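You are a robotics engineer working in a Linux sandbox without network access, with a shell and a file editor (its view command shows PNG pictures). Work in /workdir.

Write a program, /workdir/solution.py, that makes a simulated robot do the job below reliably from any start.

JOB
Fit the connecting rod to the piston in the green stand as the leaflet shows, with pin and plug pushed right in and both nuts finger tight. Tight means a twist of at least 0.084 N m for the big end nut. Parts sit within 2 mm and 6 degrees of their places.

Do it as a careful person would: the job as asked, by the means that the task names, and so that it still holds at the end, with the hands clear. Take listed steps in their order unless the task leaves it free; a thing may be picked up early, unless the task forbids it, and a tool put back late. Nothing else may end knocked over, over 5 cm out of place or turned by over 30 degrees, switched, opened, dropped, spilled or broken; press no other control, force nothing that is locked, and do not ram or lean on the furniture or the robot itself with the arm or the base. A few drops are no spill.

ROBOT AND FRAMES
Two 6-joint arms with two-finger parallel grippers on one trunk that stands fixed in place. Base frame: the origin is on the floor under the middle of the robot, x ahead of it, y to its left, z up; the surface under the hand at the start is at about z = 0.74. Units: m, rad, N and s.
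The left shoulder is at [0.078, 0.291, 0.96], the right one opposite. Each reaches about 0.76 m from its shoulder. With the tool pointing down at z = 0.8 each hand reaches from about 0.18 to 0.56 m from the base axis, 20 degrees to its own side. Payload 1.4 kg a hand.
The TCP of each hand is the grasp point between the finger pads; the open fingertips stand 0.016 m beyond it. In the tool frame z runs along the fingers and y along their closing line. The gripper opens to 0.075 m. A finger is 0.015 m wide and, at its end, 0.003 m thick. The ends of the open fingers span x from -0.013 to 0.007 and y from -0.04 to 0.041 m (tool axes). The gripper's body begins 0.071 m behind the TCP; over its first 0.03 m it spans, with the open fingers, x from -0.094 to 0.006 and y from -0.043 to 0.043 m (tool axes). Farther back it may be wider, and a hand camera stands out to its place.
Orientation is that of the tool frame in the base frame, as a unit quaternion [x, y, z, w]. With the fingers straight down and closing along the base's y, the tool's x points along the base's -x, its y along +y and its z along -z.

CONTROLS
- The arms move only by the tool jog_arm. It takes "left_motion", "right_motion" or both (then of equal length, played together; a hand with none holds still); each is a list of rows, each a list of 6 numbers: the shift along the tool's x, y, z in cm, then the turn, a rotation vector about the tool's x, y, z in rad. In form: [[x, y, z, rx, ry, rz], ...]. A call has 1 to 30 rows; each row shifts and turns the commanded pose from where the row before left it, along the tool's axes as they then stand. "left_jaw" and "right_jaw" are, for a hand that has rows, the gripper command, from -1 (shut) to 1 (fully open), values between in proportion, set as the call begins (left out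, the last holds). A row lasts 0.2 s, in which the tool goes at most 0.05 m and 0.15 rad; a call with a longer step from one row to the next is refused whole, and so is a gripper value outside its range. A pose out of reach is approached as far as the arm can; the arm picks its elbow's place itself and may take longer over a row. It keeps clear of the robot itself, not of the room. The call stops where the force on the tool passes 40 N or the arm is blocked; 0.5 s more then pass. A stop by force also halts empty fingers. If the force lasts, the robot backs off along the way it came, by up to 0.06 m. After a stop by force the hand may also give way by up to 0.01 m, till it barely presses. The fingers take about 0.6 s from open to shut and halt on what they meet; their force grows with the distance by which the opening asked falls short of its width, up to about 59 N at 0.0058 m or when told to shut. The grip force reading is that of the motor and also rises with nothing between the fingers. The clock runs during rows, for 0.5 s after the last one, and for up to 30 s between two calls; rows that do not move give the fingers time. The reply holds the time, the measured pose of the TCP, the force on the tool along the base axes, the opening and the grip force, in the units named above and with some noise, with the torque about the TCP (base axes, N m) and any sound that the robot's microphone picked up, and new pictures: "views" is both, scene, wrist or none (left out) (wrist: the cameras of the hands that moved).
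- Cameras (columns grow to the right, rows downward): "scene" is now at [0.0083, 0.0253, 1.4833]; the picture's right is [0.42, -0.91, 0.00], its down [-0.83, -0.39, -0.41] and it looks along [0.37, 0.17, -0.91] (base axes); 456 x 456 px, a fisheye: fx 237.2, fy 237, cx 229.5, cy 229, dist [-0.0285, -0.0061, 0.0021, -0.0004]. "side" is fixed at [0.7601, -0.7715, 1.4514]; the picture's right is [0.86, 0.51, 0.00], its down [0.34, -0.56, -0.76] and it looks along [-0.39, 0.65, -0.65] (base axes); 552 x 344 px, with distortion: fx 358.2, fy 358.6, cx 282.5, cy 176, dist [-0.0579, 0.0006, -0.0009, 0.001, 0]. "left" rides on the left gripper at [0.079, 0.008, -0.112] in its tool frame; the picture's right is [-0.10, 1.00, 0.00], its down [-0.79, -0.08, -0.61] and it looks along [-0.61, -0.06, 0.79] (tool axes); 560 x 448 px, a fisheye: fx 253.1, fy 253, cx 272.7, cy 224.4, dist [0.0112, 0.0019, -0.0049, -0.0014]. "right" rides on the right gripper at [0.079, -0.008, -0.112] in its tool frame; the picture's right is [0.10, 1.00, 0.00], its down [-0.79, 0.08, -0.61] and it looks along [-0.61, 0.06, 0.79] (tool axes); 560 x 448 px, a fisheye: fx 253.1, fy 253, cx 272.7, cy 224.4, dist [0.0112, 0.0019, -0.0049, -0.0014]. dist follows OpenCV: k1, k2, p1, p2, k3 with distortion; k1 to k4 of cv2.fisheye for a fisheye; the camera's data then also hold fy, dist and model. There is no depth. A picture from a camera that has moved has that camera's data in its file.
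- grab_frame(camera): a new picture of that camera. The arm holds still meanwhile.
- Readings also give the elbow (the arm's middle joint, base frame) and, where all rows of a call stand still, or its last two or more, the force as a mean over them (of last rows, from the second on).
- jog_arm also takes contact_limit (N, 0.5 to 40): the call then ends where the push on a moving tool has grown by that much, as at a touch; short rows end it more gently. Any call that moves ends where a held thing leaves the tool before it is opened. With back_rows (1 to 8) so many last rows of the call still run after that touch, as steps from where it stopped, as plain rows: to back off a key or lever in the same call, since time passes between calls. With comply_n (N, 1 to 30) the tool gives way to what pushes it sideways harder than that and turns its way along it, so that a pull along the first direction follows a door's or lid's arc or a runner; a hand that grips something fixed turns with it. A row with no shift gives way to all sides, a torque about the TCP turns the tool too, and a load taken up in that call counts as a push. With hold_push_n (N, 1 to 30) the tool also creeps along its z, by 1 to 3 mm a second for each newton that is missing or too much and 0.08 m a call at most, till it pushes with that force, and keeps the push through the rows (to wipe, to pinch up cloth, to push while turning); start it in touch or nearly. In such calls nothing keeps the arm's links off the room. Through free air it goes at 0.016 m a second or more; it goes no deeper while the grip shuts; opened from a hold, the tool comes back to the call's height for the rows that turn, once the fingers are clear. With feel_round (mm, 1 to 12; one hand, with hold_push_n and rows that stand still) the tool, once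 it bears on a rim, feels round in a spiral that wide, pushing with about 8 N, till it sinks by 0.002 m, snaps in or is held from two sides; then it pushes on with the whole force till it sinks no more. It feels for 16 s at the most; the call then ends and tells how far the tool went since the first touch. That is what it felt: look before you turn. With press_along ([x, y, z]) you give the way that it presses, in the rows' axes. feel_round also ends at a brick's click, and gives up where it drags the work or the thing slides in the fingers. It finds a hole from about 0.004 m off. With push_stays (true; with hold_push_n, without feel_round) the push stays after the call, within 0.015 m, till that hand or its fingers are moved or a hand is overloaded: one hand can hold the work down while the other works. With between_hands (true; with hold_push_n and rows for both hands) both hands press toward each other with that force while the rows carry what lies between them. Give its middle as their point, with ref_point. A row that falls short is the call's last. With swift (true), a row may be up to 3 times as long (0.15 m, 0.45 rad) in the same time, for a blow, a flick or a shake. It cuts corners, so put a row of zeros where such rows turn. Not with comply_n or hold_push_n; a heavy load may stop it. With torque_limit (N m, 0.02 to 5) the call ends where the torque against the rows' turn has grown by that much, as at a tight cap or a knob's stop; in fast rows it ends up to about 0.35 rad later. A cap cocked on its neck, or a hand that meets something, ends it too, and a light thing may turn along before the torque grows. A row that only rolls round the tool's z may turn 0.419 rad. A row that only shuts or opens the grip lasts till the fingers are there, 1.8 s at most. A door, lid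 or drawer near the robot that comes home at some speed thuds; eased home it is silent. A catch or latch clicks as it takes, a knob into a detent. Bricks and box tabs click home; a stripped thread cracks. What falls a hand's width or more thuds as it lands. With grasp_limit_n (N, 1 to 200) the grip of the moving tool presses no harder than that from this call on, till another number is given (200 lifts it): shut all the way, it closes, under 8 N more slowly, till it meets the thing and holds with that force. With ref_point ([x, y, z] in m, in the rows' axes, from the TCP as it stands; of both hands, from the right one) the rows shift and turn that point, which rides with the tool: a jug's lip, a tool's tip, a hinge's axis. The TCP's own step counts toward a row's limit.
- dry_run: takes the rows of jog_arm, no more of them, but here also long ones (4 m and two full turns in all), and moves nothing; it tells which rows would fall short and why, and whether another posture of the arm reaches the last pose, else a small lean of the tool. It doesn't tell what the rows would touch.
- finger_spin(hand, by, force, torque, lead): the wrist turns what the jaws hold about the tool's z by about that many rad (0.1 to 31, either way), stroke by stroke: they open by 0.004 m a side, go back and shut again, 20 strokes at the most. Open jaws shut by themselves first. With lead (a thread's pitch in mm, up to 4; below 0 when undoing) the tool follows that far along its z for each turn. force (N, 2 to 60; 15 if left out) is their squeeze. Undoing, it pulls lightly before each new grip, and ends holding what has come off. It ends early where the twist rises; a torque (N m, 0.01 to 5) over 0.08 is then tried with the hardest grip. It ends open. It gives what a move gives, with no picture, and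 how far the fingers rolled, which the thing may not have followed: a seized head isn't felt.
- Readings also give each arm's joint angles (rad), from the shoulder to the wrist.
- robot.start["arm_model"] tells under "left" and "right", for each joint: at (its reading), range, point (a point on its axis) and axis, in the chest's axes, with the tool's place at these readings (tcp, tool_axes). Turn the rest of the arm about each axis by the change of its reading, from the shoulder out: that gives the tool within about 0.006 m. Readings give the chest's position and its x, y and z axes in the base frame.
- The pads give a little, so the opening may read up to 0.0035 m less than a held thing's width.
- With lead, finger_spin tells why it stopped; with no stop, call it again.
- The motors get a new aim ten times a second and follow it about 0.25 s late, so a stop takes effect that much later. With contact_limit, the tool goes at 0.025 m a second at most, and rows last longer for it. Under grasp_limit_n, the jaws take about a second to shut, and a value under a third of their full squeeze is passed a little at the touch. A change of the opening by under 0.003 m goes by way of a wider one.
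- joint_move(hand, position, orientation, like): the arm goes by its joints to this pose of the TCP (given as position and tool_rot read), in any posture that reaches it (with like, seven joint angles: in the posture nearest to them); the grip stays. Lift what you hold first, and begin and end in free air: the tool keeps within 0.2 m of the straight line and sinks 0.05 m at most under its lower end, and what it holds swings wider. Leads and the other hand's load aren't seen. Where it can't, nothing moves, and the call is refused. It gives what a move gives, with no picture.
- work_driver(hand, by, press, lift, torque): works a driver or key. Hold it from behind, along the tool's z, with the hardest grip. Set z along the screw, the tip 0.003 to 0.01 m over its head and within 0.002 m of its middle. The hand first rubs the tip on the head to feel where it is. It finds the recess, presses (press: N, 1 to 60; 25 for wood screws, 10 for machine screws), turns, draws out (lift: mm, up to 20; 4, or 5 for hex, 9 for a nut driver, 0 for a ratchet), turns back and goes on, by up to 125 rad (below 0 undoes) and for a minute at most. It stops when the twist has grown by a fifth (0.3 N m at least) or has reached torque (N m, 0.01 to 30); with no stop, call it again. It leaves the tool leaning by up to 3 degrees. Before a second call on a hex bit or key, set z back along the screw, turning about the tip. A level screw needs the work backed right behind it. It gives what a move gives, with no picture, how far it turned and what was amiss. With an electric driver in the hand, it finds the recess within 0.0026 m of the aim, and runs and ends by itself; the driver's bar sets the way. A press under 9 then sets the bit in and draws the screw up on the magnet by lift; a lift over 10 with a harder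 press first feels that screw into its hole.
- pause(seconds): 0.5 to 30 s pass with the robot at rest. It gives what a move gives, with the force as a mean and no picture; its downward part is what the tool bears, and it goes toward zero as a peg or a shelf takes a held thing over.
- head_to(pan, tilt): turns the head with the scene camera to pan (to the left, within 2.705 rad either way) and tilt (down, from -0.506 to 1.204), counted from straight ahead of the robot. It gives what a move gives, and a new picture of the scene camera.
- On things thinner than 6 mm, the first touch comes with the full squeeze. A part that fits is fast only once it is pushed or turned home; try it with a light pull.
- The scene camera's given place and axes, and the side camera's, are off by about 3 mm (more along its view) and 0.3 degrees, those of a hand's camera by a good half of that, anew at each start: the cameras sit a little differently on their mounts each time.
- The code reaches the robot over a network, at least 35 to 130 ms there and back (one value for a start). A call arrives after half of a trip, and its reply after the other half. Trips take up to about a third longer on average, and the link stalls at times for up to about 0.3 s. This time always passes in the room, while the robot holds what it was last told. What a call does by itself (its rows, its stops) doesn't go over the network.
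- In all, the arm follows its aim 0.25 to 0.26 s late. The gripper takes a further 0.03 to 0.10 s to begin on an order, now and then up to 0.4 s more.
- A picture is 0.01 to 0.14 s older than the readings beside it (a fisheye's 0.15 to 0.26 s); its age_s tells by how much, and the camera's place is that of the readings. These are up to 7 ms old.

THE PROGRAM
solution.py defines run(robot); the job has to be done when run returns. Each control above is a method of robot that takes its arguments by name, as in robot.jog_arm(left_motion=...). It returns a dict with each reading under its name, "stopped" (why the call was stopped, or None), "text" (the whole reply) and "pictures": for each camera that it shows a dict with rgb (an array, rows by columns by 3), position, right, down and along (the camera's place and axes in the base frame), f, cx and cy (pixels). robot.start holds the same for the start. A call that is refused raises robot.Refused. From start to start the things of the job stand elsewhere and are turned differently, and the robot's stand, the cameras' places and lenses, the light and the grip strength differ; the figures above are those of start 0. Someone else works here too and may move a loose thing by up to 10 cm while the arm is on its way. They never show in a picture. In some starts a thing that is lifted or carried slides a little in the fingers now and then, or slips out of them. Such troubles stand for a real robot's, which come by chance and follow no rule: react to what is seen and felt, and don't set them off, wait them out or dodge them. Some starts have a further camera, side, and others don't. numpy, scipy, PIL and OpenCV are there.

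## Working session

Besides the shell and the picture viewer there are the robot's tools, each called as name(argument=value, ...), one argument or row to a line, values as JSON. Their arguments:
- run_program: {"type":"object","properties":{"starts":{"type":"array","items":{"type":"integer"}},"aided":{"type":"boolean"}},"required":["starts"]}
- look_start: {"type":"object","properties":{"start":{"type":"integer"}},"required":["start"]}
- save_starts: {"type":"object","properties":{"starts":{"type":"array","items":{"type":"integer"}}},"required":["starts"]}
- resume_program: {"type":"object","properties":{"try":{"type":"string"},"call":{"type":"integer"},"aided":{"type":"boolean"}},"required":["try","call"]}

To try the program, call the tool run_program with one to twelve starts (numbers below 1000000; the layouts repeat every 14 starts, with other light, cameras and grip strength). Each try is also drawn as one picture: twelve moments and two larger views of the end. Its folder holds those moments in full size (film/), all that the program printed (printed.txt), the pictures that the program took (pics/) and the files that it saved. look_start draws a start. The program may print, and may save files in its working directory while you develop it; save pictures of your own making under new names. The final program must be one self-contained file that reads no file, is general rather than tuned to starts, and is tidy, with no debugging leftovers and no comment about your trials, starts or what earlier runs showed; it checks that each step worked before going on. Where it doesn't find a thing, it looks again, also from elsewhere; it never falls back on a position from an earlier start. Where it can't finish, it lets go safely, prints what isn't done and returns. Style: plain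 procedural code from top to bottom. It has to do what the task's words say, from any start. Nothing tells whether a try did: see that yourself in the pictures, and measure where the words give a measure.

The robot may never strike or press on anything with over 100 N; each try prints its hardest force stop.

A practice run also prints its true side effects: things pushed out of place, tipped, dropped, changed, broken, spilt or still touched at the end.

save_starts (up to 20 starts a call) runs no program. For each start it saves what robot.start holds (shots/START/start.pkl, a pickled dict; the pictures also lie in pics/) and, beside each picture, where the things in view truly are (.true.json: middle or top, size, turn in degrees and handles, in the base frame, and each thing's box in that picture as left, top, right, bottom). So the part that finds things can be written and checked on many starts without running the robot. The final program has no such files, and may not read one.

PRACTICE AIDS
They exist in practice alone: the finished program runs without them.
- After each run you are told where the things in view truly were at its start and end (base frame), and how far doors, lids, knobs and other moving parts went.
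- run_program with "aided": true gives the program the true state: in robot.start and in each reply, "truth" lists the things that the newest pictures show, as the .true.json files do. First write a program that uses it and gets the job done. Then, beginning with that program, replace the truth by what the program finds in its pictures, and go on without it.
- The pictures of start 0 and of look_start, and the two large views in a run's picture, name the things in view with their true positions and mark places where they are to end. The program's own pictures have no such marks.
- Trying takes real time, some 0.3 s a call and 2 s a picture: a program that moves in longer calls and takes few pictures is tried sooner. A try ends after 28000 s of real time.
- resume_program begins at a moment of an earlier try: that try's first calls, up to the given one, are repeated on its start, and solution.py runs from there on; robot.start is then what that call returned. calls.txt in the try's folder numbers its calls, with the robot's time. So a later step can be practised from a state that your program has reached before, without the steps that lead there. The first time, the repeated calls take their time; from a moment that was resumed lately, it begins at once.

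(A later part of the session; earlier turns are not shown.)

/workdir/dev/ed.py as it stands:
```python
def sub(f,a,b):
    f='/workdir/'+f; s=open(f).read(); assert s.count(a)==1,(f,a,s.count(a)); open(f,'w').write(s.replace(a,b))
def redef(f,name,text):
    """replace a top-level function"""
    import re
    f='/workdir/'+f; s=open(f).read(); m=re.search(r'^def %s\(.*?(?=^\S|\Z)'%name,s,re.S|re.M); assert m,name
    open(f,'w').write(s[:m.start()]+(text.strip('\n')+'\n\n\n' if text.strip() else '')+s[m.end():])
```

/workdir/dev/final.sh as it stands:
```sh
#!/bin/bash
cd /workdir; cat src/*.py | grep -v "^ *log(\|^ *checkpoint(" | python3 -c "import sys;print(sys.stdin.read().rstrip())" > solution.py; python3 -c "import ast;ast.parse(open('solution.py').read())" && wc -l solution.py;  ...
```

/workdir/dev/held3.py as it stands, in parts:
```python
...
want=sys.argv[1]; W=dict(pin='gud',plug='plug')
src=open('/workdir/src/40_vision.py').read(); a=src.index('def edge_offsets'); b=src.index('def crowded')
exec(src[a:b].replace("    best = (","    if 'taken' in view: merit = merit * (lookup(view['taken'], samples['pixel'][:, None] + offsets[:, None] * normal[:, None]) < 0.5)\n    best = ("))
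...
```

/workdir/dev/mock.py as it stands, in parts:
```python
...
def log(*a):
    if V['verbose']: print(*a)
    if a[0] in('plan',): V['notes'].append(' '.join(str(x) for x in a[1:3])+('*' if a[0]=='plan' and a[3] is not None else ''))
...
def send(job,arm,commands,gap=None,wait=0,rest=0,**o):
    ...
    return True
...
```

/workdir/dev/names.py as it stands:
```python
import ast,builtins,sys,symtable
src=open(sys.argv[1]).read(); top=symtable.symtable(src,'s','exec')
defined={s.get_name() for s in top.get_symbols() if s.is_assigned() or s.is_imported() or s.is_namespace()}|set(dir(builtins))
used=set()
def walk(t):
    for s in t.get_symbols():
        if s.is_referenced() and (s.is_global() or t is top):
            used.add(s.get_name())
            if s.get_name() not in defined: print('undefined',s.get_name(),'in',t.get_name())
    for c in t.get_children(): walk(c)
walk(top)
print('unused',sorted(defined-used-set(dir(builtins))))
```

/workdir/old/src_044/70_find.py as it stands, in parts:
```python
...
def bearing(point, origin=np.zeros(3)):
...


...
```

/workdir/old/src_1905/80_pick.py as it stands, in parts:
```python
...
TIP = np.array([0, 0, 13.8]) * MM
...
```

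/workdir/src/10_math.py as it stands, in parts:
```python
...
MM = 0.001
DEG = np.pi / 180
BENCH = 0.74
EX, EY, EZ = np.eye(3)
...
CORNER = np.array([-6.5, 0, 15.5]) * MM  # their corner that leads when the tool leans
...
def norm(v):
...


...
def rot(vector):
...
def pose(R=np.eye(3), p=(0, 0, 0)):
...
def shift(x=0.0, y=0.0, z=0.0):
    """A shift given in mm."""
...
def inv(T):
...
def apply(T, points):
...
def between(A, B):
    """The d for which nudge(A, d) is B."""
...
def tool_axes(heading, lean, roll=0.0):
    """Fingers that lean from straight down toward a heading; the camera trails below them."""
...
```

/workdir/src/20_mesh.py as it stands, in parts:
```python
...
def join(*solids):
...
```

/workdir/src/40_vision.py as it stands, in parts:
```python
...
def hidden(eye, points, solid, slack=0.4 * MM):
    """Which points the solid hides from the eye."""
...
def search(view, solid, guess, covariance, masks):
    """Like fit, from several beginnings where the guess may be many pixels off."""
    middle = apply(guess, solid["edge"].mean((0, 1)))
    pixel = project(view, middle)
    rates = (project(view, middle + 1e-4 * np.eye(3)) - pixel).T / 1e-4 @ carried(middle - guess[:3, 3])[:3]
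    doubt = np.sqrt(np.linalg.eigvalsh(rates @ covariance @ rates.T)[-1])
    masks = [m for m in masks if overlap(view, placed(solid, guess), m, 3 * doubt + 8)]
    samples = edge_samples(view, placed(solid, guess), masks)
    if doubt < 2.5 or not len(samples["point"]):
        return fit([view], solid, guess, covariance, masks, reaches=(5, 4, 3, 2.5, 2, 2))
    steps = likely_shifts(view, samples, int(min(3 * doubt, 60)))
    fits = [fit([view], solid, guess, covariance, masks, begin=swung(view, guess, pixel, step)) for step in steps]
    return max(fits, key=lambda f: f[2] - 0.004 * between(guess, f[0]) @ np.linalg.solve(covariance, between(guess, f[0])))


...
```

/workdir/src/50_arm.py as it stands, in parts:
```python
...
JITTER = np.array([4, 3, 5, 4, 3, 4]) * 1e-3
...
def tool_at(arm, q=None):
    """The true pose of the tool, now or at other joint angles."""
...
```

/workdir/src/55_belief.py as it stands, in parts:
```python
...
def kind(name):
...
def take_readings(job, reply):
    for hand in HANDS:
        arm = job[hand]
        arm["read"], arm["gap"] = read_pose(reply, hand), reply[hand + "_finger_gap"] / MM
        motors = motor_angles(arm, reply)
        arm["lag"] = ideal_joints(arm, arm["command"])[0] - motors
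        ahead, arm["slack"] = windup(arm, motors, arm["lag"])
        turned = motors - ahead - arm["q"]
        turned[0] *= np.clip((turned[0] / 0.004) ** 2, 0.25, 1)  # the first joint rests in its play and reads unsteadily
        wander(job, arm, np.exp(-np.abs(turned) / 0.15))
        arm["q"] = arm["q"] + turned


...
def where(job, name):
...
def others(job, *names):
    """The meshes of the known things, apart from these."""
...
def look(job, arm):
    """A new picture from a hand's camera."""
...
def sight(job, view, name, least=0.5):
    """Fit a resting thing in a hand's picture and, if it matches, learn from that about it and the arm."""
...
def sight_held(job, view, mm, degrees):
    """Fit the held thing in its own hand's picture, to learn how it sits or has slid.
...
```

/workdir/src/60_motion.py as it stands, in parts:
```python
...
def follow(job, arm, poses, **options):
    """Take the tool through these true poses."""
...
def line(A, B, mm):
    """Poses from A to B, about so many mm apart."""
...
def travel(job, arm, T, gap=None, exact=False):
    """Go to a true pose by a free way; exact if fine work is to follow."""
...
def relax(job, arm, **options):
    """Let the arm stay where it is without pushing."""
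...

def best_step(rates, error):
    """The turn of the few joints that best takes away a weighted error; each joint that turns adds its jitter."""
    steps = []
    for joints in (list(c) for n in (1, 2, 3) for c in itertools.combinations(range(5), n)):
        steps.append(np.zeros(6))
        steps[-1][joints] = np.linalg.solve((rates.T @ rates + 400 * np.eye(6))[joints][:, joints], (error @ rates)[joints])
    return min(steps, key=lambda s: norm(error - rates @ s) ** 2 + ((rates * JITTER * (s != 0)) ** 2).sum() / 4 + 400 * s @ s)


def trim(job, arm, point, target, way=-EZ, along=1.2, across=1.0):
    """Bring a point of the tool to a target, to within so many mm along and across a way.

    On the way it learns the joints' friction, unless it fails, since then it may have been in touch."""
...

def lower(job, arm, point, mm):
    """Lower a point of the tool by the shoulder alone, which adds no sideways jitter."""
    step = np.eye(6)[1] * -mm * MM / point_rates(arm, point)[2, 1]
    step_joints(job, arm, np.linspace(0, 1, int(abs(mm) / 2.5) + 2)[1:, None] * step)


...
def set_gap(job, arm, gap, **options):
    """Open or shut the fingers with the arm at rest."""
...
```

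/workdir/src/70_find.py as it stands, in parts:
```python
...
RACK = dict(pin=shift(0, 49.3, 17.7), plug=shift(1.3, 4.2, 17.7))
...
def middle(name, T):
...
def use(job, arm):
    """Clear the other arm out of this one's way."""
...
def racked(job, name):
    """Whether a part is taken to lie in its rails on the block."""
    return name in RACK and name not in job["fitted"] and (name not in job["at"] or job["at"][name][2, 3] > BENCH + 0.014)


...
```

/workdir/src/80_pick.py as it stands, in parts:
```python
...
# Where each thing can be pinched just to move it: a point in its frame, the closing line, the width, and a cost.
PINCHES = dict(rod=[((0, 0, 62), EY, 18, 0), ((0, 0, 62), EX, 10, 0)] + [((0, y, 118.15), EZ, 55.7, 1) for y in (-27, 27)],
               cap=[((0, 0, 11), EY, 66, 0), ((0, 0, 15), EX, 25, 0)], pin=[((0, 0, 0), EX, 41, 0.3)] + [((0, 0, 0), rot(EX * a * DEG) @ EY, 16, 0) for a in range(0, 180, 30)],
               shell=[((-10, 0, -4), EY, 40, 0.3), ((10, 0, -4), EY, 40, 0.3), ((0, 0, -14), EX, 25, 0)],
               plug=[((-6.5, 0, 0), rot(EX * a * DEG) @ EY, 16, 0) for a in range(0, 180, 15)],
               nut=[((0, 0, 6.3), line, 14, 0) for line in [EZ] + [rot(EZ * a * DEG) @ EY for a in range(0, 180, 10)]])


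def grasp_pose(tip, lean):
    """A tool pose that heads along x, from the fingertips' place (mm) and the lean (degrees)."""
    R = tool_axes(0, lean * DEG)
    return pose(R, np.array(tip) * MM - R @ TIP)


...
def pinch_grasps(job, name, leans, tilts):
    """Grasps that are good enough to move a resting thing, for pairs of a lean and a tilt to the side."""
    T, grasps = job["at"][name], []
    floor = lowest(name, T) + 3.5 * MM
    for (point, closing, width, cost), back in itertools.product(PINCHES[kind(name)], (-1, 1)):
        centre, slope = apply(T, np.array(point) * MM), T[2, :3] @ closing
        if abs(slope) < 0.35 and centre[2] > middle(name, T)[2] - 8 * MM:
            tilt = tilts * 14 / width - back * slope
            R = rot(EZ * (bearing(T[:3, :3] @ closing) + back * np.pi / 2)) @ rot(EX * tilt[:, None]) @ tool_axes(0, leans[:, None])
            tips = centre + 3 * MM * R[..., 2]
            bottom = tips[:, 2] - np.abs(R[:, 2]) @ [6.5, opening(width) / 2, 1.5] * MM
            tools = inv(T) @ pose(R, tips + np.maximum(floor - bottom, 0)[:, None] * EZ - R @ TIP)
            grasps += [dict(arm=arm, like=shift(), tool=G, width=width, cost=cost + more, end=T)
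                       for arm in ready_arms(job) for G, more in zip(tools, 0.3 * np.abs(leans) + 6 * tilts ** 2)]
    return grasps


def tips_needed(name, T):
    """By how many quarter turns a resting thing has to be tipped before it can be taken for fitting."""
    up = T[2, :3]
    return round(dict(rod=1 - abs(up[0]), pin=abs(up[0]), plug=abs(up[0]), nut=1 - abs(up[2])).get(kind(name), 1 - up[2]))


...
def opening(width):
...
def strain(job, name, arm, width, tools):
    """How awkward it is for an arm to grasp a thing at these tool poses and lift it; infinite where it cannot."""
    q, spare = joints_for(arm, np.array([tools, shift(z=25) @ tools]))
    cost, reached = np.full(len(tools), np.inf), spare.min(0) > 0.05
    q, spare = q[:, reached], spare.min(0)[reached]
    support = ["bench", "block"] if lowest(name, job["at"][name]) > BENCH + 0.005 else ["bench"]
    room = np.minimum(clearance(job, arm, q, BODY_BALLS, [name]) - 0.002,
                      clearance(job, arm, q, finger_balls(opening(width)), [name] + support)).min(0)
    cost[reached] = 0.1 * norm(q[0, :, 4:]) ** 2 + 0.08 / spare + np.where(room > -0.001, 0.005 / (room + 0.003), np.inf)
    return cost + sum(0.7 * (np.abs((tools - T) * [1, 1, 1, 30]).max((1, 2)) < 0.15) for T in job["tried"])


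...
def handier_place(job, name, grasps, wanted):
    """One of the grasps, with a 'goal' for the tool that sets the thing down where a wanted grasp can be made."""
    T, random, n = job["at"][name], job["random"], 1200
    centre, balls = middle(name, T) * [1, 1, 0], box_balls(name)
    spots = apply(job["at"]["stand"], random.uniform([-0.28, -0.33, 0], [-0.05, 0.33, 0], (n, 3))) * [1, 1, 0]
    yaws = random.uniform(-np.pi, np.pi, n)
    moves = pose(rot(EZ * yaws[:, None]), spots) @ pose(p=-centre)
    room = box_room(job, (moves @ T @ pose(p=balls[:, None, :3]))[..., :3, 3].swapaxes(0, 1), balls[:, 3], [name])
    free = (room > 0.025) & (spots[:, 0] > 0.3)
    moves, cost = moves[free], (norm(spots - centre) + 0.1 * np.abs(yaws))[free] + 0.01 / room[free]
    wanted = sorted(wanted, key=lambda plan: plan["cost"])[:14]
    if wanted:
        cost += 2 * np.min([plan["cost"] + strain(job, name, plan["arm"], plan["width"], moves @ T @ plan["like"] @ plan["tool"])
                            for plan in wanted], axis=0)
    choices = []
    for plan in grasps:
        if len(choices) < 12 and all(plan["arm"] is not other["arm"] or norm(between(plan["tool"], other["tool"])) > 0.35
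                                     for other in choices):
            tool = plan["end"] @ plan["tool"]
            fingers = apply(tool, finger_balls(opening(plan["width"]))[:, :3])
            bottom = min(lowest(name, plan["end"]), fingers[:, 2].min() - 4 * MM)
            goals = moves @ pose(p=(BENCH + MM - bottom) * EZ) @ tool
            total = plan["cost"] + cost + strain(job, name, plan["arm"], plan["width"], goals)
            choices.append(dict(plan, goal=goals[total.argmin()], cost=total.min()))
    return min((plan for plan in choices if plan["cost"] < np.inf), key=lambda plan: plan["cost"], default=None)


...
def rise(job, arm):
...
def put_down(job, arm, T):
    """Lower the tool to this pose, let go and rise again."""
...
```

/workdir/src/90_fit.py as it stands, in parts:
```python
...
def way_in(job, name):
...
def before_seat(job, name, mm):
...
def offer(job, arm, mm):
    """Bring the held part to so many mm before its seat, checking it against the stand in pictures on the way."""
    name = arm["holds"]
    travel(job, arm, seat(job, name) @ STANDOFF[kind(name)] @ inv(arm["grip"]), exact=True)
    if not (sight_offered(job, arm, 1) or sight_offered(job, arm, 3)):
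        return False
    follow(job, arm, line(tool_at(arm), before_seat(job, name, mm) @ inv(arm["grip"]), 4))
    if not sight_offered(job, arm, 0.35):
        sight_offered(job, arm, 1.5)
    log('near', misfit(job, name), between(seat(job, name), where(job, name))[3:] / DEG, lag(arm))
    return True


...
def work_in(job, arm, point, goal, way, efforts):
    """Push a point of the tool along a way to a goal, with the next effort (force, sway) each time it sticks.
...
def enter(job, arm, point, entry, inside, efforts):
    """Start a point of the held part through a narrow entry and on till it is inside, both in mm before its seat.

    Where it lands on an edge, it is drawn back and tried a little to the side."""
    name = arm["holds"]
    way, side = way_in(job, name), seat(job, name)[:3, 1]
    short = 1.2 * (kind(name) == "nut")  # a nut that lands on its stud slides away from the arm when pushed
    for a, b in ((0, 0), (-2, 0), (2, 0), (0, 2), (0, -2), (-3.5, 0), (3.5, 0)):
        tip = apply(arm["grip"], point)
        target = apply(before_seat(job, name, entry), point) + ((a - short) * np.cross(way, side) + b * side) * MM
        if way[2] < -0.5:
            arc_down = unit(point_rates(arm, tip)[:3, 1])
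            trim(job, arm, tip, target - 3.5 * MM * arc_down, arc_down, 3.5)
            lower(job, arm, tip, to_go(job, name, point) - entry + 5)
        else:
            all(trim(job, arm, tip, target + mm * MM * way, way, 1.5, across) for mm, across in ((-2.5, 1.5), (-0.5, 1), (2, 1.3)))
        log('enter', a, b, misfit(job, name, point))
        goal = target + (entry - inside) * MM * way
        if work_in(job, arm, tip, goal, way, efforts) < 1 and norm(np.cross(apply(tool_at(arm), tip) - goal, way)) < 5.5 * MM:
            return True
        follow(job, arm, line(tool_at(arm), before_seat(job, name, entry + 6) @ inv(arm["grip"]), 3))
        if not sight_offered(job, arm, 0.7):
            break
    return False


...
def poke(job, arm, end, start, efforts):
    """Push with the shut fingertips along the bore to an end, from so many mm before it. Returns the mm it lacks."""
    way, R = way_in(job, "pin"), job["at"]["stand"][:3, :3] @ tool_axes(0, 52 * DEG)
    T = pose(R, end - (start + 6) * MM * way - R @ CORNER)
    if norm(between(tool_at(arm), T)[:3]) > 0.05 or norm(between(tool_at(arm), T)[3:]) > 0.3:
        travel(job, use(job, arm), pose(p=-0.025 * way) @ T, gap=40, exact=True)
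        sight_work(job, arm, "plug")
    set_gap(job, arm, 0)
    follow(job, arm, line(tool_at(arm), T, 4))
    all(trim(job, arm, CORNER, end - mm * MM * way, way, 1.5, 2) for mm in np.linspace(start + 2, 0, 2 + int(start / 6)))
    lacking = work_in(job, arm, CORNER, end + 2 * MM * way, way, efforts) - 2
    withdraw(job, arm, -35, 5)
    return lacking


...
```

```bash
cd /workdir; python3 - <<'E'
exec(open('dev/ed.py').read())
sub('src/40_vision.py','''    return max(fits, key=lambda f: f[2] - 0.004 * between(guess, f[0]) @ np.linalg.solve(covariance, between(guess, f[0])))
''','''    strayed = np.array([between(guess, f[0]) for f in fits])
    unlikely = (strayed @ np.linalg.inv(covariance) * strayed).sum(1)
    return fits[np.argmax([f[2] for f in fits] - 0.004 * unlikely)]
''')
sub('src/55_belief.py','''  # the first joint rests in its play and reads unsteadily''','''  # this joint rests in its play and reads unsteadily''')
redef('src/60_motion.py','best_step','''
def best_step(rates, error):
    """The turn of the few joints that best takes away a weighted error; each joint that turns adds its jitter."""
    def cost(step):
        return norm(error - rates @ step) ** 2 + ((rates * JITTER * (step != 0)) ** 2).sum() / 4 + 400 * step @ step

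    steps, damped = [], rates.T @ rates + 400 * np.eye(6)
    for joints in (list(c) for n in (1, 2, 3) for c in itertools.combinations(range(5), n)):
        steps.append(np.zeros(6))
        steps[-1][joints] = np.linalg.solve(damped[joints][:, joints], (error @ rates)[joints])
    return min(steps, key=cost)
''')
sub('src/60_motion.py','''def lower(job, arm, point, mm):''','''def creep(job, arm, point, target, way, stages):
    """Trim a point of the tool through stages (mm past a target, mm allowed to the side) till it meets something."""
    for mm, across in stages:
        if not trim(job, arm, point, target + mm * MM * way, way, 1.5, across):
            break


def lower(job, arm, point, mm):''')
sub('src/70_find.py','''    return name in RACK and name not in job["fitted"] and (name not in job["at"] or job["at"][name][2, 3] > BENCH + 0.014)
''','''    lies_low = name in job["at"] and job["at"][name][2, 3] < BENCH + 0.014
    return name in RACK and name not in job["fitted"] and not lies_low
''')
f='src/80_pick.py'
s=open(f).read(); a=s.index('PINCHES = '); b=s.index('\n\n\ndef grasp_pose')
open(f,'w').write(s[:a]+'''PINCHES = dict(
    rod=[((0, 0, 62), EY, 18, 0), ((0, 0, 62), EX, 10, 0)] + [((0, y, 118.15), EZ, 55.7, 1) for y in (-27, 27)],
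    pin=[((0, 0, 0), EX, 41, 0.3)] + [((0, 0, 0), rot(EX * a * DEG) @ EY, 16, 0) for a in range(0, 180, 30)],
    plug=[((-6.5, 0, 0), rot(EX * a * DEG) @ EY, 16, 0) for a in range(0, 180, 15)],
    shell=[((-10, 0, -4), EY, 40, 0.3), ((10, 0, -4), EY, 40, 0.3), ((0, 0, -14), EX, 25, 0)],
    cap=[((0, 0, 11), EY, 66, 0), ((0, 0, 15), EX, 25, 0)],
    nut=[((0, 0, 6.3), EZ, 14, 0)] + [((0, 0, 6.3), rot(EZ * a * DEG) @ EY, 14, 0) for a in range(0, 180, 10)])'''+s[b:])
sub(f,'''            tilt = tilts * 14 / width - back * slope
            R = rot(EZ * (bearing(T[:3, :3] @ closing) + back * np.pi / 2)) @ rot(EX * tilt[:, None]) @ tool_axes(0, leans[:, None])
''','''            heading, tilt = bearing(T[:3, :3] @ closing) + back * np.pi / 2, tilts * 14 / width - back * slope
            R = rot(EZ * heading) @ rot(EX * tilt[:, None]) @ tool_axes(0, leans[:, None])
''')
sub(f,'''    up = T[2, :3]
    return round(dict(rod=1 - abs(up[0]), pin=abs(up[0]), plug=abs(up[0]), nut=1 - abs(up[2])).get(kind(name), 1 - up[2]))
''','''    x, _, z = T[2, :3]
    return round(dict(rod=1 - abs(x), pin=abs(x), plug=abs(x), nut=1 - abs(z)).get(kind(name), 1 - z))
''')
sub(f,'''    cost[reached] = 0.1 * norm(q[0, :, 4:]) ** 2 + 0.08 / spare + np.where(room > -0.001, 0.005 / (room + 0.003), np.inf)
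''','''    cramped = np.where(room > -0.001, 0.005 / (room + 0.003), np.inf)
    cost[reached] = 0.1 * norm(q[0, :, 4:]) ** 2 + 0.08 / spare + cramped
''')
sub(f,'''        cost += 2 * np.min([plan["cost"] + strain(job, name, plan["arm"], plan["width"], moves @ T @ plan["like"] @ plan["tool"])
                            for plan in wanted], axis=0)
''','''        cost += 2 * np.min([strain(job, name, plan["arm"], plan["width"], moves @ T @ plan["like"] @ plan["tool"])
                            + plan["cost"] for plan in wanted], axis=0)
''')
sub(f,'''        if len(choices) < 12 and all(plan["arm"] is not other["arm"] or norm(between(plan["tool"], other["tool"])) > 0.35
                                     for other in choices):
''','''        chosen = [other["tool"] for other in choices if other["arm"] is plan["arm"]]
        if len(choices) < 12 and all(norm(between(plan["tool"], G)) > 0.35 for G in chosen):
''')
f='src/90_fit.py'
sub(f,'''    name = arm["holds"]
    return work_in(job, arm, apply(arm["grip"], point), apply(before_seat(job, name, mm), point), way_in(job, name), efforts)
''','''    goal = apply(before_seat(job, arm["holds"], mm), point)
    return work_in(job, arm, apply(arm["grip"], point), goal, way_in(job, arm["holds"]), efforts)
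''')
sub(f,'''            all(trim(job, arm, tip, target + mm * MM * way, way, 1.5, across) for mm, across in ((-2.5, 1.5), (-0.5, 1), (2, 1.3)))
''','''            creep(job, arm, tip, target, way, [(-2.5, 1.5), (-0.5, 1), (2, 1.3)])
''')
sub(f,'''        if work_in(job, arm, tip, goal, way, efforts) < 1 and norm(np.cross(apply(tool_at(arm), tip) - goal, way)) < 5.5 * MM:
''','''        lacking = work_in(job, arm, tip, goal, way, efforts)
        if lacking < 1 and norm(np.cross(apply(tool_at(arm), tip) - goal, way)) < 5.5 * MM:
''')
sub(f,'''    all(trim(job, arm, CORNER, end - mm * MM * way, way, 1.5, 2) for mm in np.linspace(start + 2, 0, 2 + int(start / 6)))
''','''    creep(job, arm, CORNER, end, way, [(mm, 2) for mm in np.linspace(-start - 2, 0, 2 + int(start / 6))])
''')
redef('src/80_pick.py','grasp','''
def hover(job, name, plan):
    """Bring the open fingers over a thing, checking its place in pictures on the way. False if it is not there."""
    arm, G, width = plan["arm"], plan["tool"], plan["width"]
    least = 0.35 if name == "pin" or name in job["fallen"] else 0.5
    if "goal" not in plan and name not in ("rod", "cap"):  # a steeper view tells how far ahead a small part lies
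        T = job["at"][name] @ G
        steps = np.outer([50, 30, 0, -20], T[:3, 2] * [1, 1, 0]) + np.outer([95, 85, 80, 70], EZ)
        overs = pose(p=steps * MM) @ T
        for over in overs[strain(job, name, arm, width, overs) < np.inf][:1]:
            travel(job, arm, over, gap=opening(width))
            sight(job, look(job, arm), name, least)
    travel(job, arm, shift(z=25) @ job["at"][name] @ G, gap=opening(width), exact=True)
    view, points = look(job, arm), middle(name, job["at"][name]) + 4 * MM * np.eye(3)
    return sight(job, view, name, least) or hidden(view["T"][:3, 3], points, join(*others(job, name))).any()


def grasp(job, name, plan):
    """Take a thing and lift it a little. False if it is no longer there or does not sit well in the fingers."""
    arm, G, width, exact = use(job, plan["arm"]), plan["tool"], plan["width"], "goal" not in plan
    job["at"][name] = job["at"][name] @ plan["like"]
    job["tried"].append(job["at"][name] @ G)
    if not hover(job, name, plan):
        return False
    T = job["at"][name] @ G
    follow(job, arm, line(shift(z=25) @ T, T, 4))
    for back in range(4):
        aim = (TIP, apply(T @ shift(z=-back), TIP), T[:3, 2], *((0.8, 1.3) if exact and name != "rod" else (1.5, 1.5)))
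        trim(job, arm, *aim)
        relax(job, arm)
        trim(job, arm, *aim)
        send(job, arm, [], gap=0, rest=5, grasp_limit_n=45 if name == "rod" else 30)
        log('  shut', arm['gap'], (apply(inv(T) @ tool_at(arm), TIP) - TIP) * 1e3)
        if not racked(job, name) or arm["gap"] < width + 0.5 or back == 3:
            break
        set_gap(job, arm, opening(width))  # the fingers have met the rails that the part lies on
    missed = apply(inv(T) @ tool_at(arm), TIP) - TIP
    if not (width - 5 if exact else 7) < arm["gap"] < width + 3:
        set_gap(job, arm, opening(width))
        rise(job, arm)
        return False
    arm.update(holds=name, grip=pose(p=-missed * [1, 0, 1]) @ inv(G), taken=tool_at(arm))
    follow(job, arm, line(tool_at(arm), shift(z=30) @ T, 5), wait=2)
    log('grasp', name, arm['hand'], arm['gap'], between(inv(G), arm['grip']) * 1e3)
    if exact and not sight_held(job, look(job, arm), [1.5, 1, 1.5], [2, 4, 2]):
        put_down(job, arm, T)
    return arm["holds"] == name
''')
E
dev/final.sh; timeout 300 python3 dev/mock.py 3 10 | cut -c1-300; for s in 144 145 146 152; do echo == $s; grep -A6 " plan " runs/044_start$s/log.txt | cut -d' ' -f1,4- | cut -c1-90 | awk '/ plan /{if(b!="" && b!~/trim/)print b; b=$0; next} {b=b"\n"$0}' | grep -v "^--"; done
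```

```text
2046 solution.py
unused ['run']
3 4s 191 398.3 ['rod right 3.4*', 'rod right 0.4', 'pin right 0.8', 'plug right 0.5', 'shell right 0.4', 'cap right 0.6', 'nut 1 right 0.6', 'nut 2 right 0.8']
10 6s 186 401.6 ['rod right 1.3', 'pin right 0.7', 'plug right 0.4', 'shell right 0.6', 'cap left 2.7*', 'cap right 1.0', 'nut 1 right 0.7', 'nut 2 right 0.6']
== 144
[306 plan nut 1 left 0.9 None 0.8913016708241972
[308   fit ['nut'] 0.35 [-0.7  0.5  0.4  0.6 -0.2 -3.4]
[308   fit ['nut'] 0.53 [-2.2  0.5 -1.   0.2  0.7  2.2]
[311   fit ['nut'] 0.46 [-1.7  0.9 -0.7  0.9  1.7 -1.9]
[311   fit ['nut'] 0.52 [-1.4  1.  -0.9 -0.5  0.2 -7.3]
[313 recognise nut 1 1 0.8140998
[313   fit ['nut'] 0.71 [ 0.3 -0.1 -0.2  0.   0.1  4.8]
[439 plan nut 2 left 3.2 [-0.7  0.1  0.7  0.6] []
[442   fit ['nut'] 0.08 [-0.  -0.   0.1 -0.1 -0.1  0.7]
[442   fit ['nut'] 0.74 [ 3.3 -1.3  5.7  0.1 -1.3  3.2]
[444 recognise nut 2 1 0.8637637
[444   fit ['nut'] 0.76 [ 0.1  0.1 -0.1  0.2  0.1  3.3]
== 145
[117 plan pin right 0.7 None 0.6926983982509238
[119   fit ['pin'] 0.37 [-0.4 -0.5 -0.3 -0.5  0.6 -1.4]
[119   fit ['pin'] 0.78 [-0.4  4.9 -1.   2.2  2.7  0.5]
[122   fit ['pin'] 0.21 [ 0.1  0.1 -0.3 -0.2  0.5 -0.3]
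[122   fit ['pin'] 0.57 [ 0.4  2.6 -0.2  0.4  1.2  1. ]
[125   fit ['block'] 0.91 [  3.5  32.9   4.1   0.    0.  -15.1]
[125   fit ['block'] 0.91 [   3.5   32.9    4.1    0.     0.  -119.9]
[266 plan cap left 0.9 None 0.9268643687123478
[269   fit ['cap'] 0.40 [-4.  -3.4  1.9 -1.2  0.4  0.4]
[269   fit ['cap'] 0.42 [-4.3 -3.9  2.1 -2.2 -0.2  2.6]
[271 recognise cap 1 0.803035
[271   fit ['cap'] 0.72 [ 0.1  0.  -0.2  1.1  2.4  1.5]
== 146
[176 plan plug right 0.4 None 0.3602410017758527
[178   fit ['plug'] 0.79 [ 2.3 -1.  -1.5 -1.5 -0.5 -0.9]
[181   fit ['plug'] 0.49 [-0.   0.2 -0.1 -0.2  0.8 -0.4]
[181   fit ['plug'] 0.83 [ 0.5  2.2 -0.1 -0.5  1.3  0.1]
[183 recognise block 1 1.0088421
[183   fit ['block'] 0.92 [-0.2  0.1  2.8 -3.8  0.1 -0.2]
[183   fit ['plug'] 0.70 [ 0.8 -0.1 -0.6 -0.3  0.4  4.1]
== 152
```

```bash
cd /workdir && ls && ls src dev && wc -l src/* solution.py && cat dev/final.sh dev/build.sh dev/x5.py
```

```text
dev
old
pics
runs
shots
solution.py
src
start0
v
dev:
a2.py
a3.py
a4.py
a5.py
a6.py
build.sh
cal2.pkl
depth.py
e1.py
e2.py
e3.py
e4.py
e5.py
ed.py
ent.py
fake.py
fh.py
final.sh
fk.py
fk2.py
fs.py
fs2.py
grips.py
held.py
held2.py
held3.py
held4.py
held5.py
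kin.pkl
kin.py
last.sh
layouts.pkl
lg.sh
lib.py
mock.py
mv0.py
mv1.py
mv2.py
names.py
nut.sh
ov.sh
p.py
p1.py
p2.py
p3.py
p4.py
p5.py
par.json
parts.pkl
plugdepth.py
practice.py
pv.py
rec.py
regress.py
shapes.py
show.py
slides.py
standfits.pkl
standfits2.pkl
t1.py
t10.py
t11.py
t12.py
t13.py
t14.py
t15.py
t16.py
t17.py
t18.py
t19.py
t2.py
t3.py
t4.py
t5.py
t6.py
t7.py
t8.py
t9.py
tilts.py
tr.py
vt.py
walk.py
x1.py
x10.py
x11.py
x12.py
x2.py
x3.py
x4.py
x5.py
x6.py
x7.py
x8.py
x9.py

src:
10_math.py
20_mesh.py
30_shapes.py
40_vision.py
45_spot.py
50_arm.py
55_belief.py
60_motion.py
70_find.py
80_pick.py
90_fit.py
   107 src/10_math.py
    70 src/20_mesh.py
    87 src/30_shapes.py
   232 src/40_vision.py
   124 src/45_spot.py
   127 src/50_arm.py
   163 src/55_belief.py
   256 src/60_motion.py
   252 src/70_find.py
   254 src/80_pick.py
   397 src/90_fit.py
  2046 solution.py
  4115 total
#!/bin/bash
cd /workdir; cat src/*.py | grep -v "^ *log(\|^ *checkpoint(" | python3 -c "import sys;print(sys.stdin.read().rstrip())" > solution.py; python3 -c "import ast;ast.parse(open('solution.py').read())" && wc -l solution.py; python3 dev/names.py solution.py; awk 'length>120{print FILENAME": "FNR": "length}' solution.py
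#!/bin/bash
cd /workdir; cat src/*.py "$@" > solution.py; python3 -c "import ast;ast.parse(open('solution.py').read())" && wc -l solution.py
run = guarded(run)
```

```bash
cd /workdir && cat src/80_pick.py
```

```text
# ---------------------------------------------------------------- picking things up

SEAT = {"rod": shift(z=BORE_Z), "pin": shift(z=BORE_Z), "plug": shift(-19.3, 0, BORE_Z), "shell": shift(z=JOINT_Z),
        "cap": shift(z=JOINT_Z), "nut 1": shift(0, STUD_Y, CAP_TOP), "nut 2": shift(0, -STUD_Y, CAP_TOP)}
STANDOFF = dict(rod=shift(-40, 0, 47), pin=shift(-66), plug=shift(-42), shell=shift(z=72), cap=shift(z=60),
                nut=shift(z=34))

# How each thing is held for fitting: the fingertips' place in its frame, the width between them, the leans allowed.
FITTING_GRASP = dict(rod=((2.2, 0, 48), 17, (70, 66, 73)), pin=((-11, 0, -1.5), 15.8, (45, 48, 42)),
                     plug=((-12.1, 0, -1.9), 16.3, (45, 42, 48)), shell=((-9.8, 0, -4), 40, (46, 50, 42, 38)),
                     cap=((3, 0, 8.5), 66, (45, 50, 40, 35)), nut=((4.5, 0, 8), 13, (48, 51, 44, 40, 35)))

# Where each thing can be pinched just to move it: a point in its frame, the closing line, the width, and a cost.
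PINCHES = dict(
    rod=[((0, 0, 62), EY, 18, 0), ((0, 0, 62), EX, 10, 0)] + [((0, y, 118.15), EZ, 55.7, 1) for y in (-27, 27)],
    pin=[((0, 0, 0), EX, 41, 0.3)] + [((0, 0, 0), rot(EX * a * DEG) @ EY, 16, 0) for a in range(0, 180, 30)],
    plug=[((-6.5, 0, 0), rot(EX * a * DEG) @ EY, 16, 0) for a in range(0, 180, 15)],
    shell=[((-10, 0, -4), EY, 40, 0.3), ((10, 0, -4), EY, 40, 0.3), ((0, 0, -14), EX, 25, 0)],
    cap=[((0, 0, 11), EY, 66, 0), ((0, 0, 15), EX, 25, 0)],
    nut=[((0, 0, 6.3), EZ, 14, 0)] + [((0, 0, 6.3), rot(EZ * a * DEG) @ EY, 14, 0) for a in range(0, 180, 10)])


def grasp_pose(tip, lean):
    """A tool pose that heads along x, from the fingertips' place (mm) and the lean (degrees)."""
    R = tool_axes(0, lean * DEG)
    return pose(R, np.array(tip) * MM - R @ TIP)


def likenesses(name):
    """The turns after which a thing is the same as before, or becomes so when it is gripped."""
    if kind(name) == "nut":
        return [turn(EZ * yaw * DEG) for yaw in range(0, 360, 15) if yaw % 60 != 30]
    return [shift()] if name == "plug" else [shift(), HALF_TURN]


def seat(job, name, arm=None):
    """Where a part belongs, going by the part that carries it. A nut faces the arm that brings it."""
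    carrier = "stand" if name == "rod" else "piston" if name in ("pin", "plug") else "rod"
    T = job["at"][carrier] @ inv(SEAT.get(carrier, shift())) @ SEAT[name]
    arm = arm or holder(job, name)
    if kind(name) == "nut" and arm:
        return T @ turn(EZ * (bearing(T[:3, 3], arm["base"]) - bearing(T[:3, 0])))
    return T


def fitting_grasps(job, name):
    """The grasps in which a thing can be fitted. 'tool' is the tool's pose in the frame of a likeness of it."""
    tip, width, leans = FITTING_GRASP[kind(name)]
    grasps = []
    for arm, (rank, lean) in itertools.product(ready_arms(job), enumerate(leans)):
        G = grasp_pose(tip, lean)
        q, spare = joints_for(arm, seat(job, name, arm) @ np.array([STANDOFF[kind(name)] @ G, G]))
        if spare.min() > 0.08 and clearance(job, arm, q, BODY_BALLS, [name]).min() > 0.003:
            cost = 0.15 * rank + 0.1 / spare.min()
            grasps += [dict(arm=arm, like=S, tool=G, width=width, cost=cost + 0.3 * abs(np.sin(3 * bearing(S[:3, 0]))))
                       for S in likenesses(name)]
    return grasps


def pinch_grasps(job, name, leans, tilts):
    """Grasps that are good enough to move a resting thing, for pairs of a lean and a tilt to the side."""
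    T, grasps = job["at"][name], []
    floor = lowest(name, T) + 3.5 * MM
    for (point, closing, width, cost), back in itertools.product(PINCHES[kind(name)], (-1, 1)):
        centre, slope = apply(T, np.array(point) * MM), T[2, :3] @ closing
        if abs(slope) < 0.35 and centre[2] > middle(name, T)[2] - 8 * MM:
            heading, tilt = bearing(T[:3, :3] @ closing) + back * np.pi / 2, tilts * 14 / width - back * slope
            R = rot(EZ * heading) @ rot(EX * tilt[:, None]) @ tool_axes(0, leans[:, None])
            tips = centre + 3 * MM * R[..., 2]
            bottom = tips[:, 2] - np.abs(R[:, 2]) @ [6.5, opening(width) / 2, 1.5] * MM
            tools = inv(T) @ pose(R, tips + np.maximum(floor - bottom, 0)[:, None] * EZ - R @ TIP)
            grasps += [dict(arm=arm, like=shift(), tool=G, width=width, cost=cost + more, end=T)
                       for arm in ready_arms(job) for G, more in zip(tools, 0.3 * np.abs(leans) + 6 * tilts ** 2)]
    return grasps


def tips_needed(name, T):
    """By how many quarter turns a resting thing has to be tipped before it can be taken for fitting."""
    x, _, z = T[2, :3]
    return round(dict(rod=1 - abs(x), pin=abs(x), plug=abs(x), nut=1 - abs(z)).get(kind(name), 1 - z))


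def tipping_grasps(job, name):
    """Grasps in which a thing can be swung about the closing line, so that it falls on a better side when let go."""
    T, grasps = job["at"][name], []
    for lean in np.array([48, 40, -30, -38]) * DEG:
        for plan in pinch_grasps(job, name, np.array([lean]), np.zeros(1)):
            tool = T @ plan["tool"]
            end = turn(tool[:3, 1] * np.sign(lean) * 78 * DEG, apply(tool, TIP)) @ T
            if tips_needed(name, end) < tips_needed(name, T):
                grasps.append(dict(plan, end=end))
    return grasps


def opening(width):
    return min(width + 16, 75)


def strain(job, name, arm, width, tools):
    """How awkward it is for an arm to grasp a thing at these tool poses and lift it; infinite where it cannot."""
    q, spare = joints_for(arm, np.array([tools, shift(z=25) @ tools]))
    cost, reached = np.full(len(tools), np.inf), spare.min(0) > 0.05
    q, spare = q[:, reached], spare.min(0)[reached]
    support = ["bench", "block"] if lowest(name, job["at"][name]) > BENCH + 0.005 else ["bench"]
    room = np.minimum(clearance(job, arm, q, BODY_BALLS, [name]) - 0.002,
                      clearance(job, arm, q, finger_balls(opening(width)), [name] + support)).min(0)
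    cramped = np.where(room > -0.001, 0.005 / (room + 0.003), np.inf)
    cost[reached] = 0.1 * norm(q[0, :, 4:]) ** 2 + 0.08 / spare + cramped
    return cost + sum(0.7 * (np.abs((tools - T) * [1, 1, 1, 30]).max((1, 2)) < 0.15) for T in job["tried"])


def ranked(job, name, grasps):
    """Those of the grasps that can be made on the thing where it lies, the easiest first."""
    found = []
    for hand, width in sorted({(plan["arm"]["hand"], plan["width"]) for plan in grasps}):
        group = [plan for plan in grasps if plan["arm"] is job[hand] and plan["width"] == width]
        tools = job["at"][name] @ np.array([plan["like"] @ plan["tool"] for plan in group])
        found += [dict(plan, cost=plan["cost"] + more)
                  for plan, more in zip(group, strain(job, name, job[hand], width, tools)) if more < np.inf]
    return sorted(found, key=lambda plan: plan["cost"])


def handier_place(job, name, grasps, wanted):
    """One of the grasps, with a 'goal' for the tool that sets the thing down where a wanted grasp can be made."""
    T, random, n = job["at"][name], job["random"], 1200
    centre, balls = middle(name, T) * [1, 1, 0], box_balls(name)
    spots = apply(job["at"]["stand"], random.uniform([-0.28, -0.33, 0], [-0.05, 0.33, 0], (n, 3))) * [1, 1, 0]
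    yaws = random.uniform(-np.pi, np.pi, n)
    moves = pose(rot(EZ * yaws[:, None]), spots) @ pose(p=-centre)
    room = box_room(job, (moves @ T @ pose(p=balls[:, None, :3]))[..., :3, 3].swapaxes(0, 1), balls[:, 3], [name])
    free = (room > 0.025) & (spots[:, 0] > 0.3)
    moves, cost = moves[free], (norm(spots - centre) + 0.1 * np.abs(yaws))[free] + 0.01 / room[free]
    wanted = sorted(wanted, key=lambda plan: plan["cost"])[:14]
    if wanted:
        cost += 2 * np.min([strain(job, name, plan["arm"], plan["width"], moves @ T @ plan["like"] @ plan["tool"])
                            + plan["cost"] for plan in wanted], axis=0)
    choices = []
    for plan in grasps:
        chosen = [other["tool"] for other in choices if other["arm"] is plan["arm"]]
        if len(choices) < 12 and all(norm(between(plan["tool"], G)) > 0.35 for G in chosen):
            tool = plan["end"] @ plan["tool"]
            fingers = apply(tool, finger_balls(opening(plan["width"]))[:, :3])
            bottom = min(lowest(name, plan["end"]), fingers[:, 2].min() - 4 * MM)
            goals = moves @ pose(p=(BENCH + MM - bottom) * EZ) @ tool
            total = plan["cost"] + cost + strain(job, name, plan["arm"], plan["width"], goals)
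            choices.append(dict(plan, goal=goals[total.argmin()], cost=total.min()))
    return min((plan for plan in choices if plan["cost"] < np.inf), key=lambda plan: plan["cost"], default=None)


def plan_grasp(job, name):
    """A grasp for fitting a thing, or else one with a goal on the bench that brings such a grasp nearer."""
    tipped = tips_needed(name, job["at"][name])
    wanted = tipping_grasps(job, name) if tipped else fitting_grasps(job, name)
    direct = ranked(job, name, wanted)
    plan = None
    if not direct or direct[0]["cost"] > 2:
        n = 2400 // len(PINCHES[kind(name)])
        leans, tilts = job["random"].triangular(-20, 48, 56, n) * DEG, job["random"].triangular(-28, 0, 28, n) * DEG
        shifting = ranked(job, name, pinch_grasps(job, name, leans, tilts))
        if shifting and wanted and (not direct or direct[0]["cost"] > shifting[0]["cost"] + 1):
            plan = handier_place(job, name, shifting, wanted)
    if direct and not plan:
        plan = handier_place(job, name, direct, []) if tipped else direct[0]
    if not plan:
        raise Unfinished("no hand can take the %s from where it lies to its place" % name)
    log('plan', name, plan['arm']['hand'] + ' %.1f' % plan['cost'], plan.get('goal', [None])[0], direct and direct[0]['cost'])
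    return plan


def hover(job, name, plan):
    """Bring the open fingers over a thing, checking its place in pictures on the way. False if it is not there."""
    arm, G, width = plan["arm"], plan["tool"], plan["width"]
    least = 0.35 if name == "pin" or name in job["fallen"] else 0.5
    if "goal" not in plan and name not in ("rod", "cap"):  # a steeper view tells how far ahead a small part lies
        T = job["at"][name] @ G
        steps = np.outer([50, 30, 0, -20], T[:3, 2] * [1, 1, 0]) + np.outer([95, 85, 80, 70], EZ)
        overs = pose(p=steps * MM) @ T
        for over in overs[strain(job, name, arm, width, overs) < np.inf][:1]:
            travel(job, arm, over, gap=opening(width))
            sight(job, look(job, arm), name, least)
    travel(job, arm, shift(z=25) @ job["at"][name] @ G, gap=opening(width), exact=True)
    view, points = look(job, arm), middle(name, job["at"][name]) + 4 * MM * np.eye(3)
    return sight(job, view, name, least) or hidden(view["T"][:3, 3], points, join(*others(job, name))).any()


def grasp(job, name, plan):
    """Take a thing and lift it a little. False if it is no longer there or does not sit well in the fingers."""
    arm, G, width, exact = use(job, plan["arm"]), plan["tool"], plan["width"], "goal" not in plan
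    job["at"][name] = job["at"][name] @ plan["like"]
    job["tried"].append(job["at"][name] @ G)
    if not hover(job, name, plan):
        return False
    T = job["at"][name] @ G
    follow(job, arm, line(shift(z=25) @ T, T, 4))
    for back in range(4):
        aim = (TIP, apply(T @ shift(z=-back), TIP), T[:3, 2], *((0.8, 1.3) if exact and name != "rod" else (1.5, 1.5)))
        trim(job, arm, *aim)
        relax(job, arm)
        trim(job, arm, *aim)
        send(job, arm, [], gap=0, rest=5, grasp_limit_n=45 if name == "rod" else 30)
        log('  shut', arm['gap'], (apply(inv(T) @ tool_at(arm), TIP) - TIP) * 1e3)
        if not racked(job, name) or arm["gap"] < width + 0.5 or back == 3:
            break
        set_gap(job, arm, opening(width))  # the fingers have met the rails that the part lies on
    missed = apply(inv(T) @ tool_at(arm), TIP) - TIP
    if not (width - 5 if exact else 7) < arm["gap"] < width + 3:
        set_gap(job, arm, opening(width))
        rise(job, arm)
        return False
    arm.update(holds=name, grip=pose(p=-missed * [1, 0, 1]) @ inv(G), taken=tool_at(arm))
    follow(job, arm, line(tool_at(arm), shift(z=30) @ T, 5), wait=2)
    log('grasp', name, arm['hand'], arm['gap'], between(inv(G), arm['grip']) * 1e3)
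    if exact and not sight_held(job, look(job, arm), [1.5, 1, 1.5], [2, 4, 2]):
        put_down(job, arm, T)
    return arm["holds"] == name


def rise(job, arm):
    follow(job, arm, line(tool_at(arm), shift(z=30) @ tool_at(arm), 8))


def release(job, arm):
    """Take the strain off the arm and open the fingers. The plug is let go under the push, or it would slide out."""
    name = arm["holds"]
    gap = arm["gap"] + (7 if name == "shell" else 14)  # beside the shell, the stand's guides leave little room
    T, arm["holds"] = where(job, name), None
    believe(job, name, T, spread(2, 3))
    if name == "plug" and T[2, 3] > BENCH + 0.04:
        send(job, arm, [], gap=21, rest=4)
    relax(job, arm)
    set_gap(job, arm, gap)


def put_down(job, arm, T):
    """Lower the tool to this pose, let go and rise again."""
    follow(job, arm, line(tool_at(arm), T, 4))
    lower(job, arm, TIP, np.clip((tool_at(arm) - T)[2, 3] / MM + 1, 0, 8))
    release(job, arm)
    rise(job, arm)


def pick(job, name):
    """Take a thing with a grasp in which it can be fitted, after moving or tipping it if need be."""
    for _ in range(7):
        locate(job, name)
        plan = plan_grasp(job, name)
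        if grasp(job, name, plan):
            if "goal" not in plan:
                return plan["arm"]
            travel(job, plan["arm"], shift(z=25) @ plan["goal"])
            put_down(job, plan["arm"], plan["goal"])
    raise Unfinished("the %s could not be picked up" % name)
```

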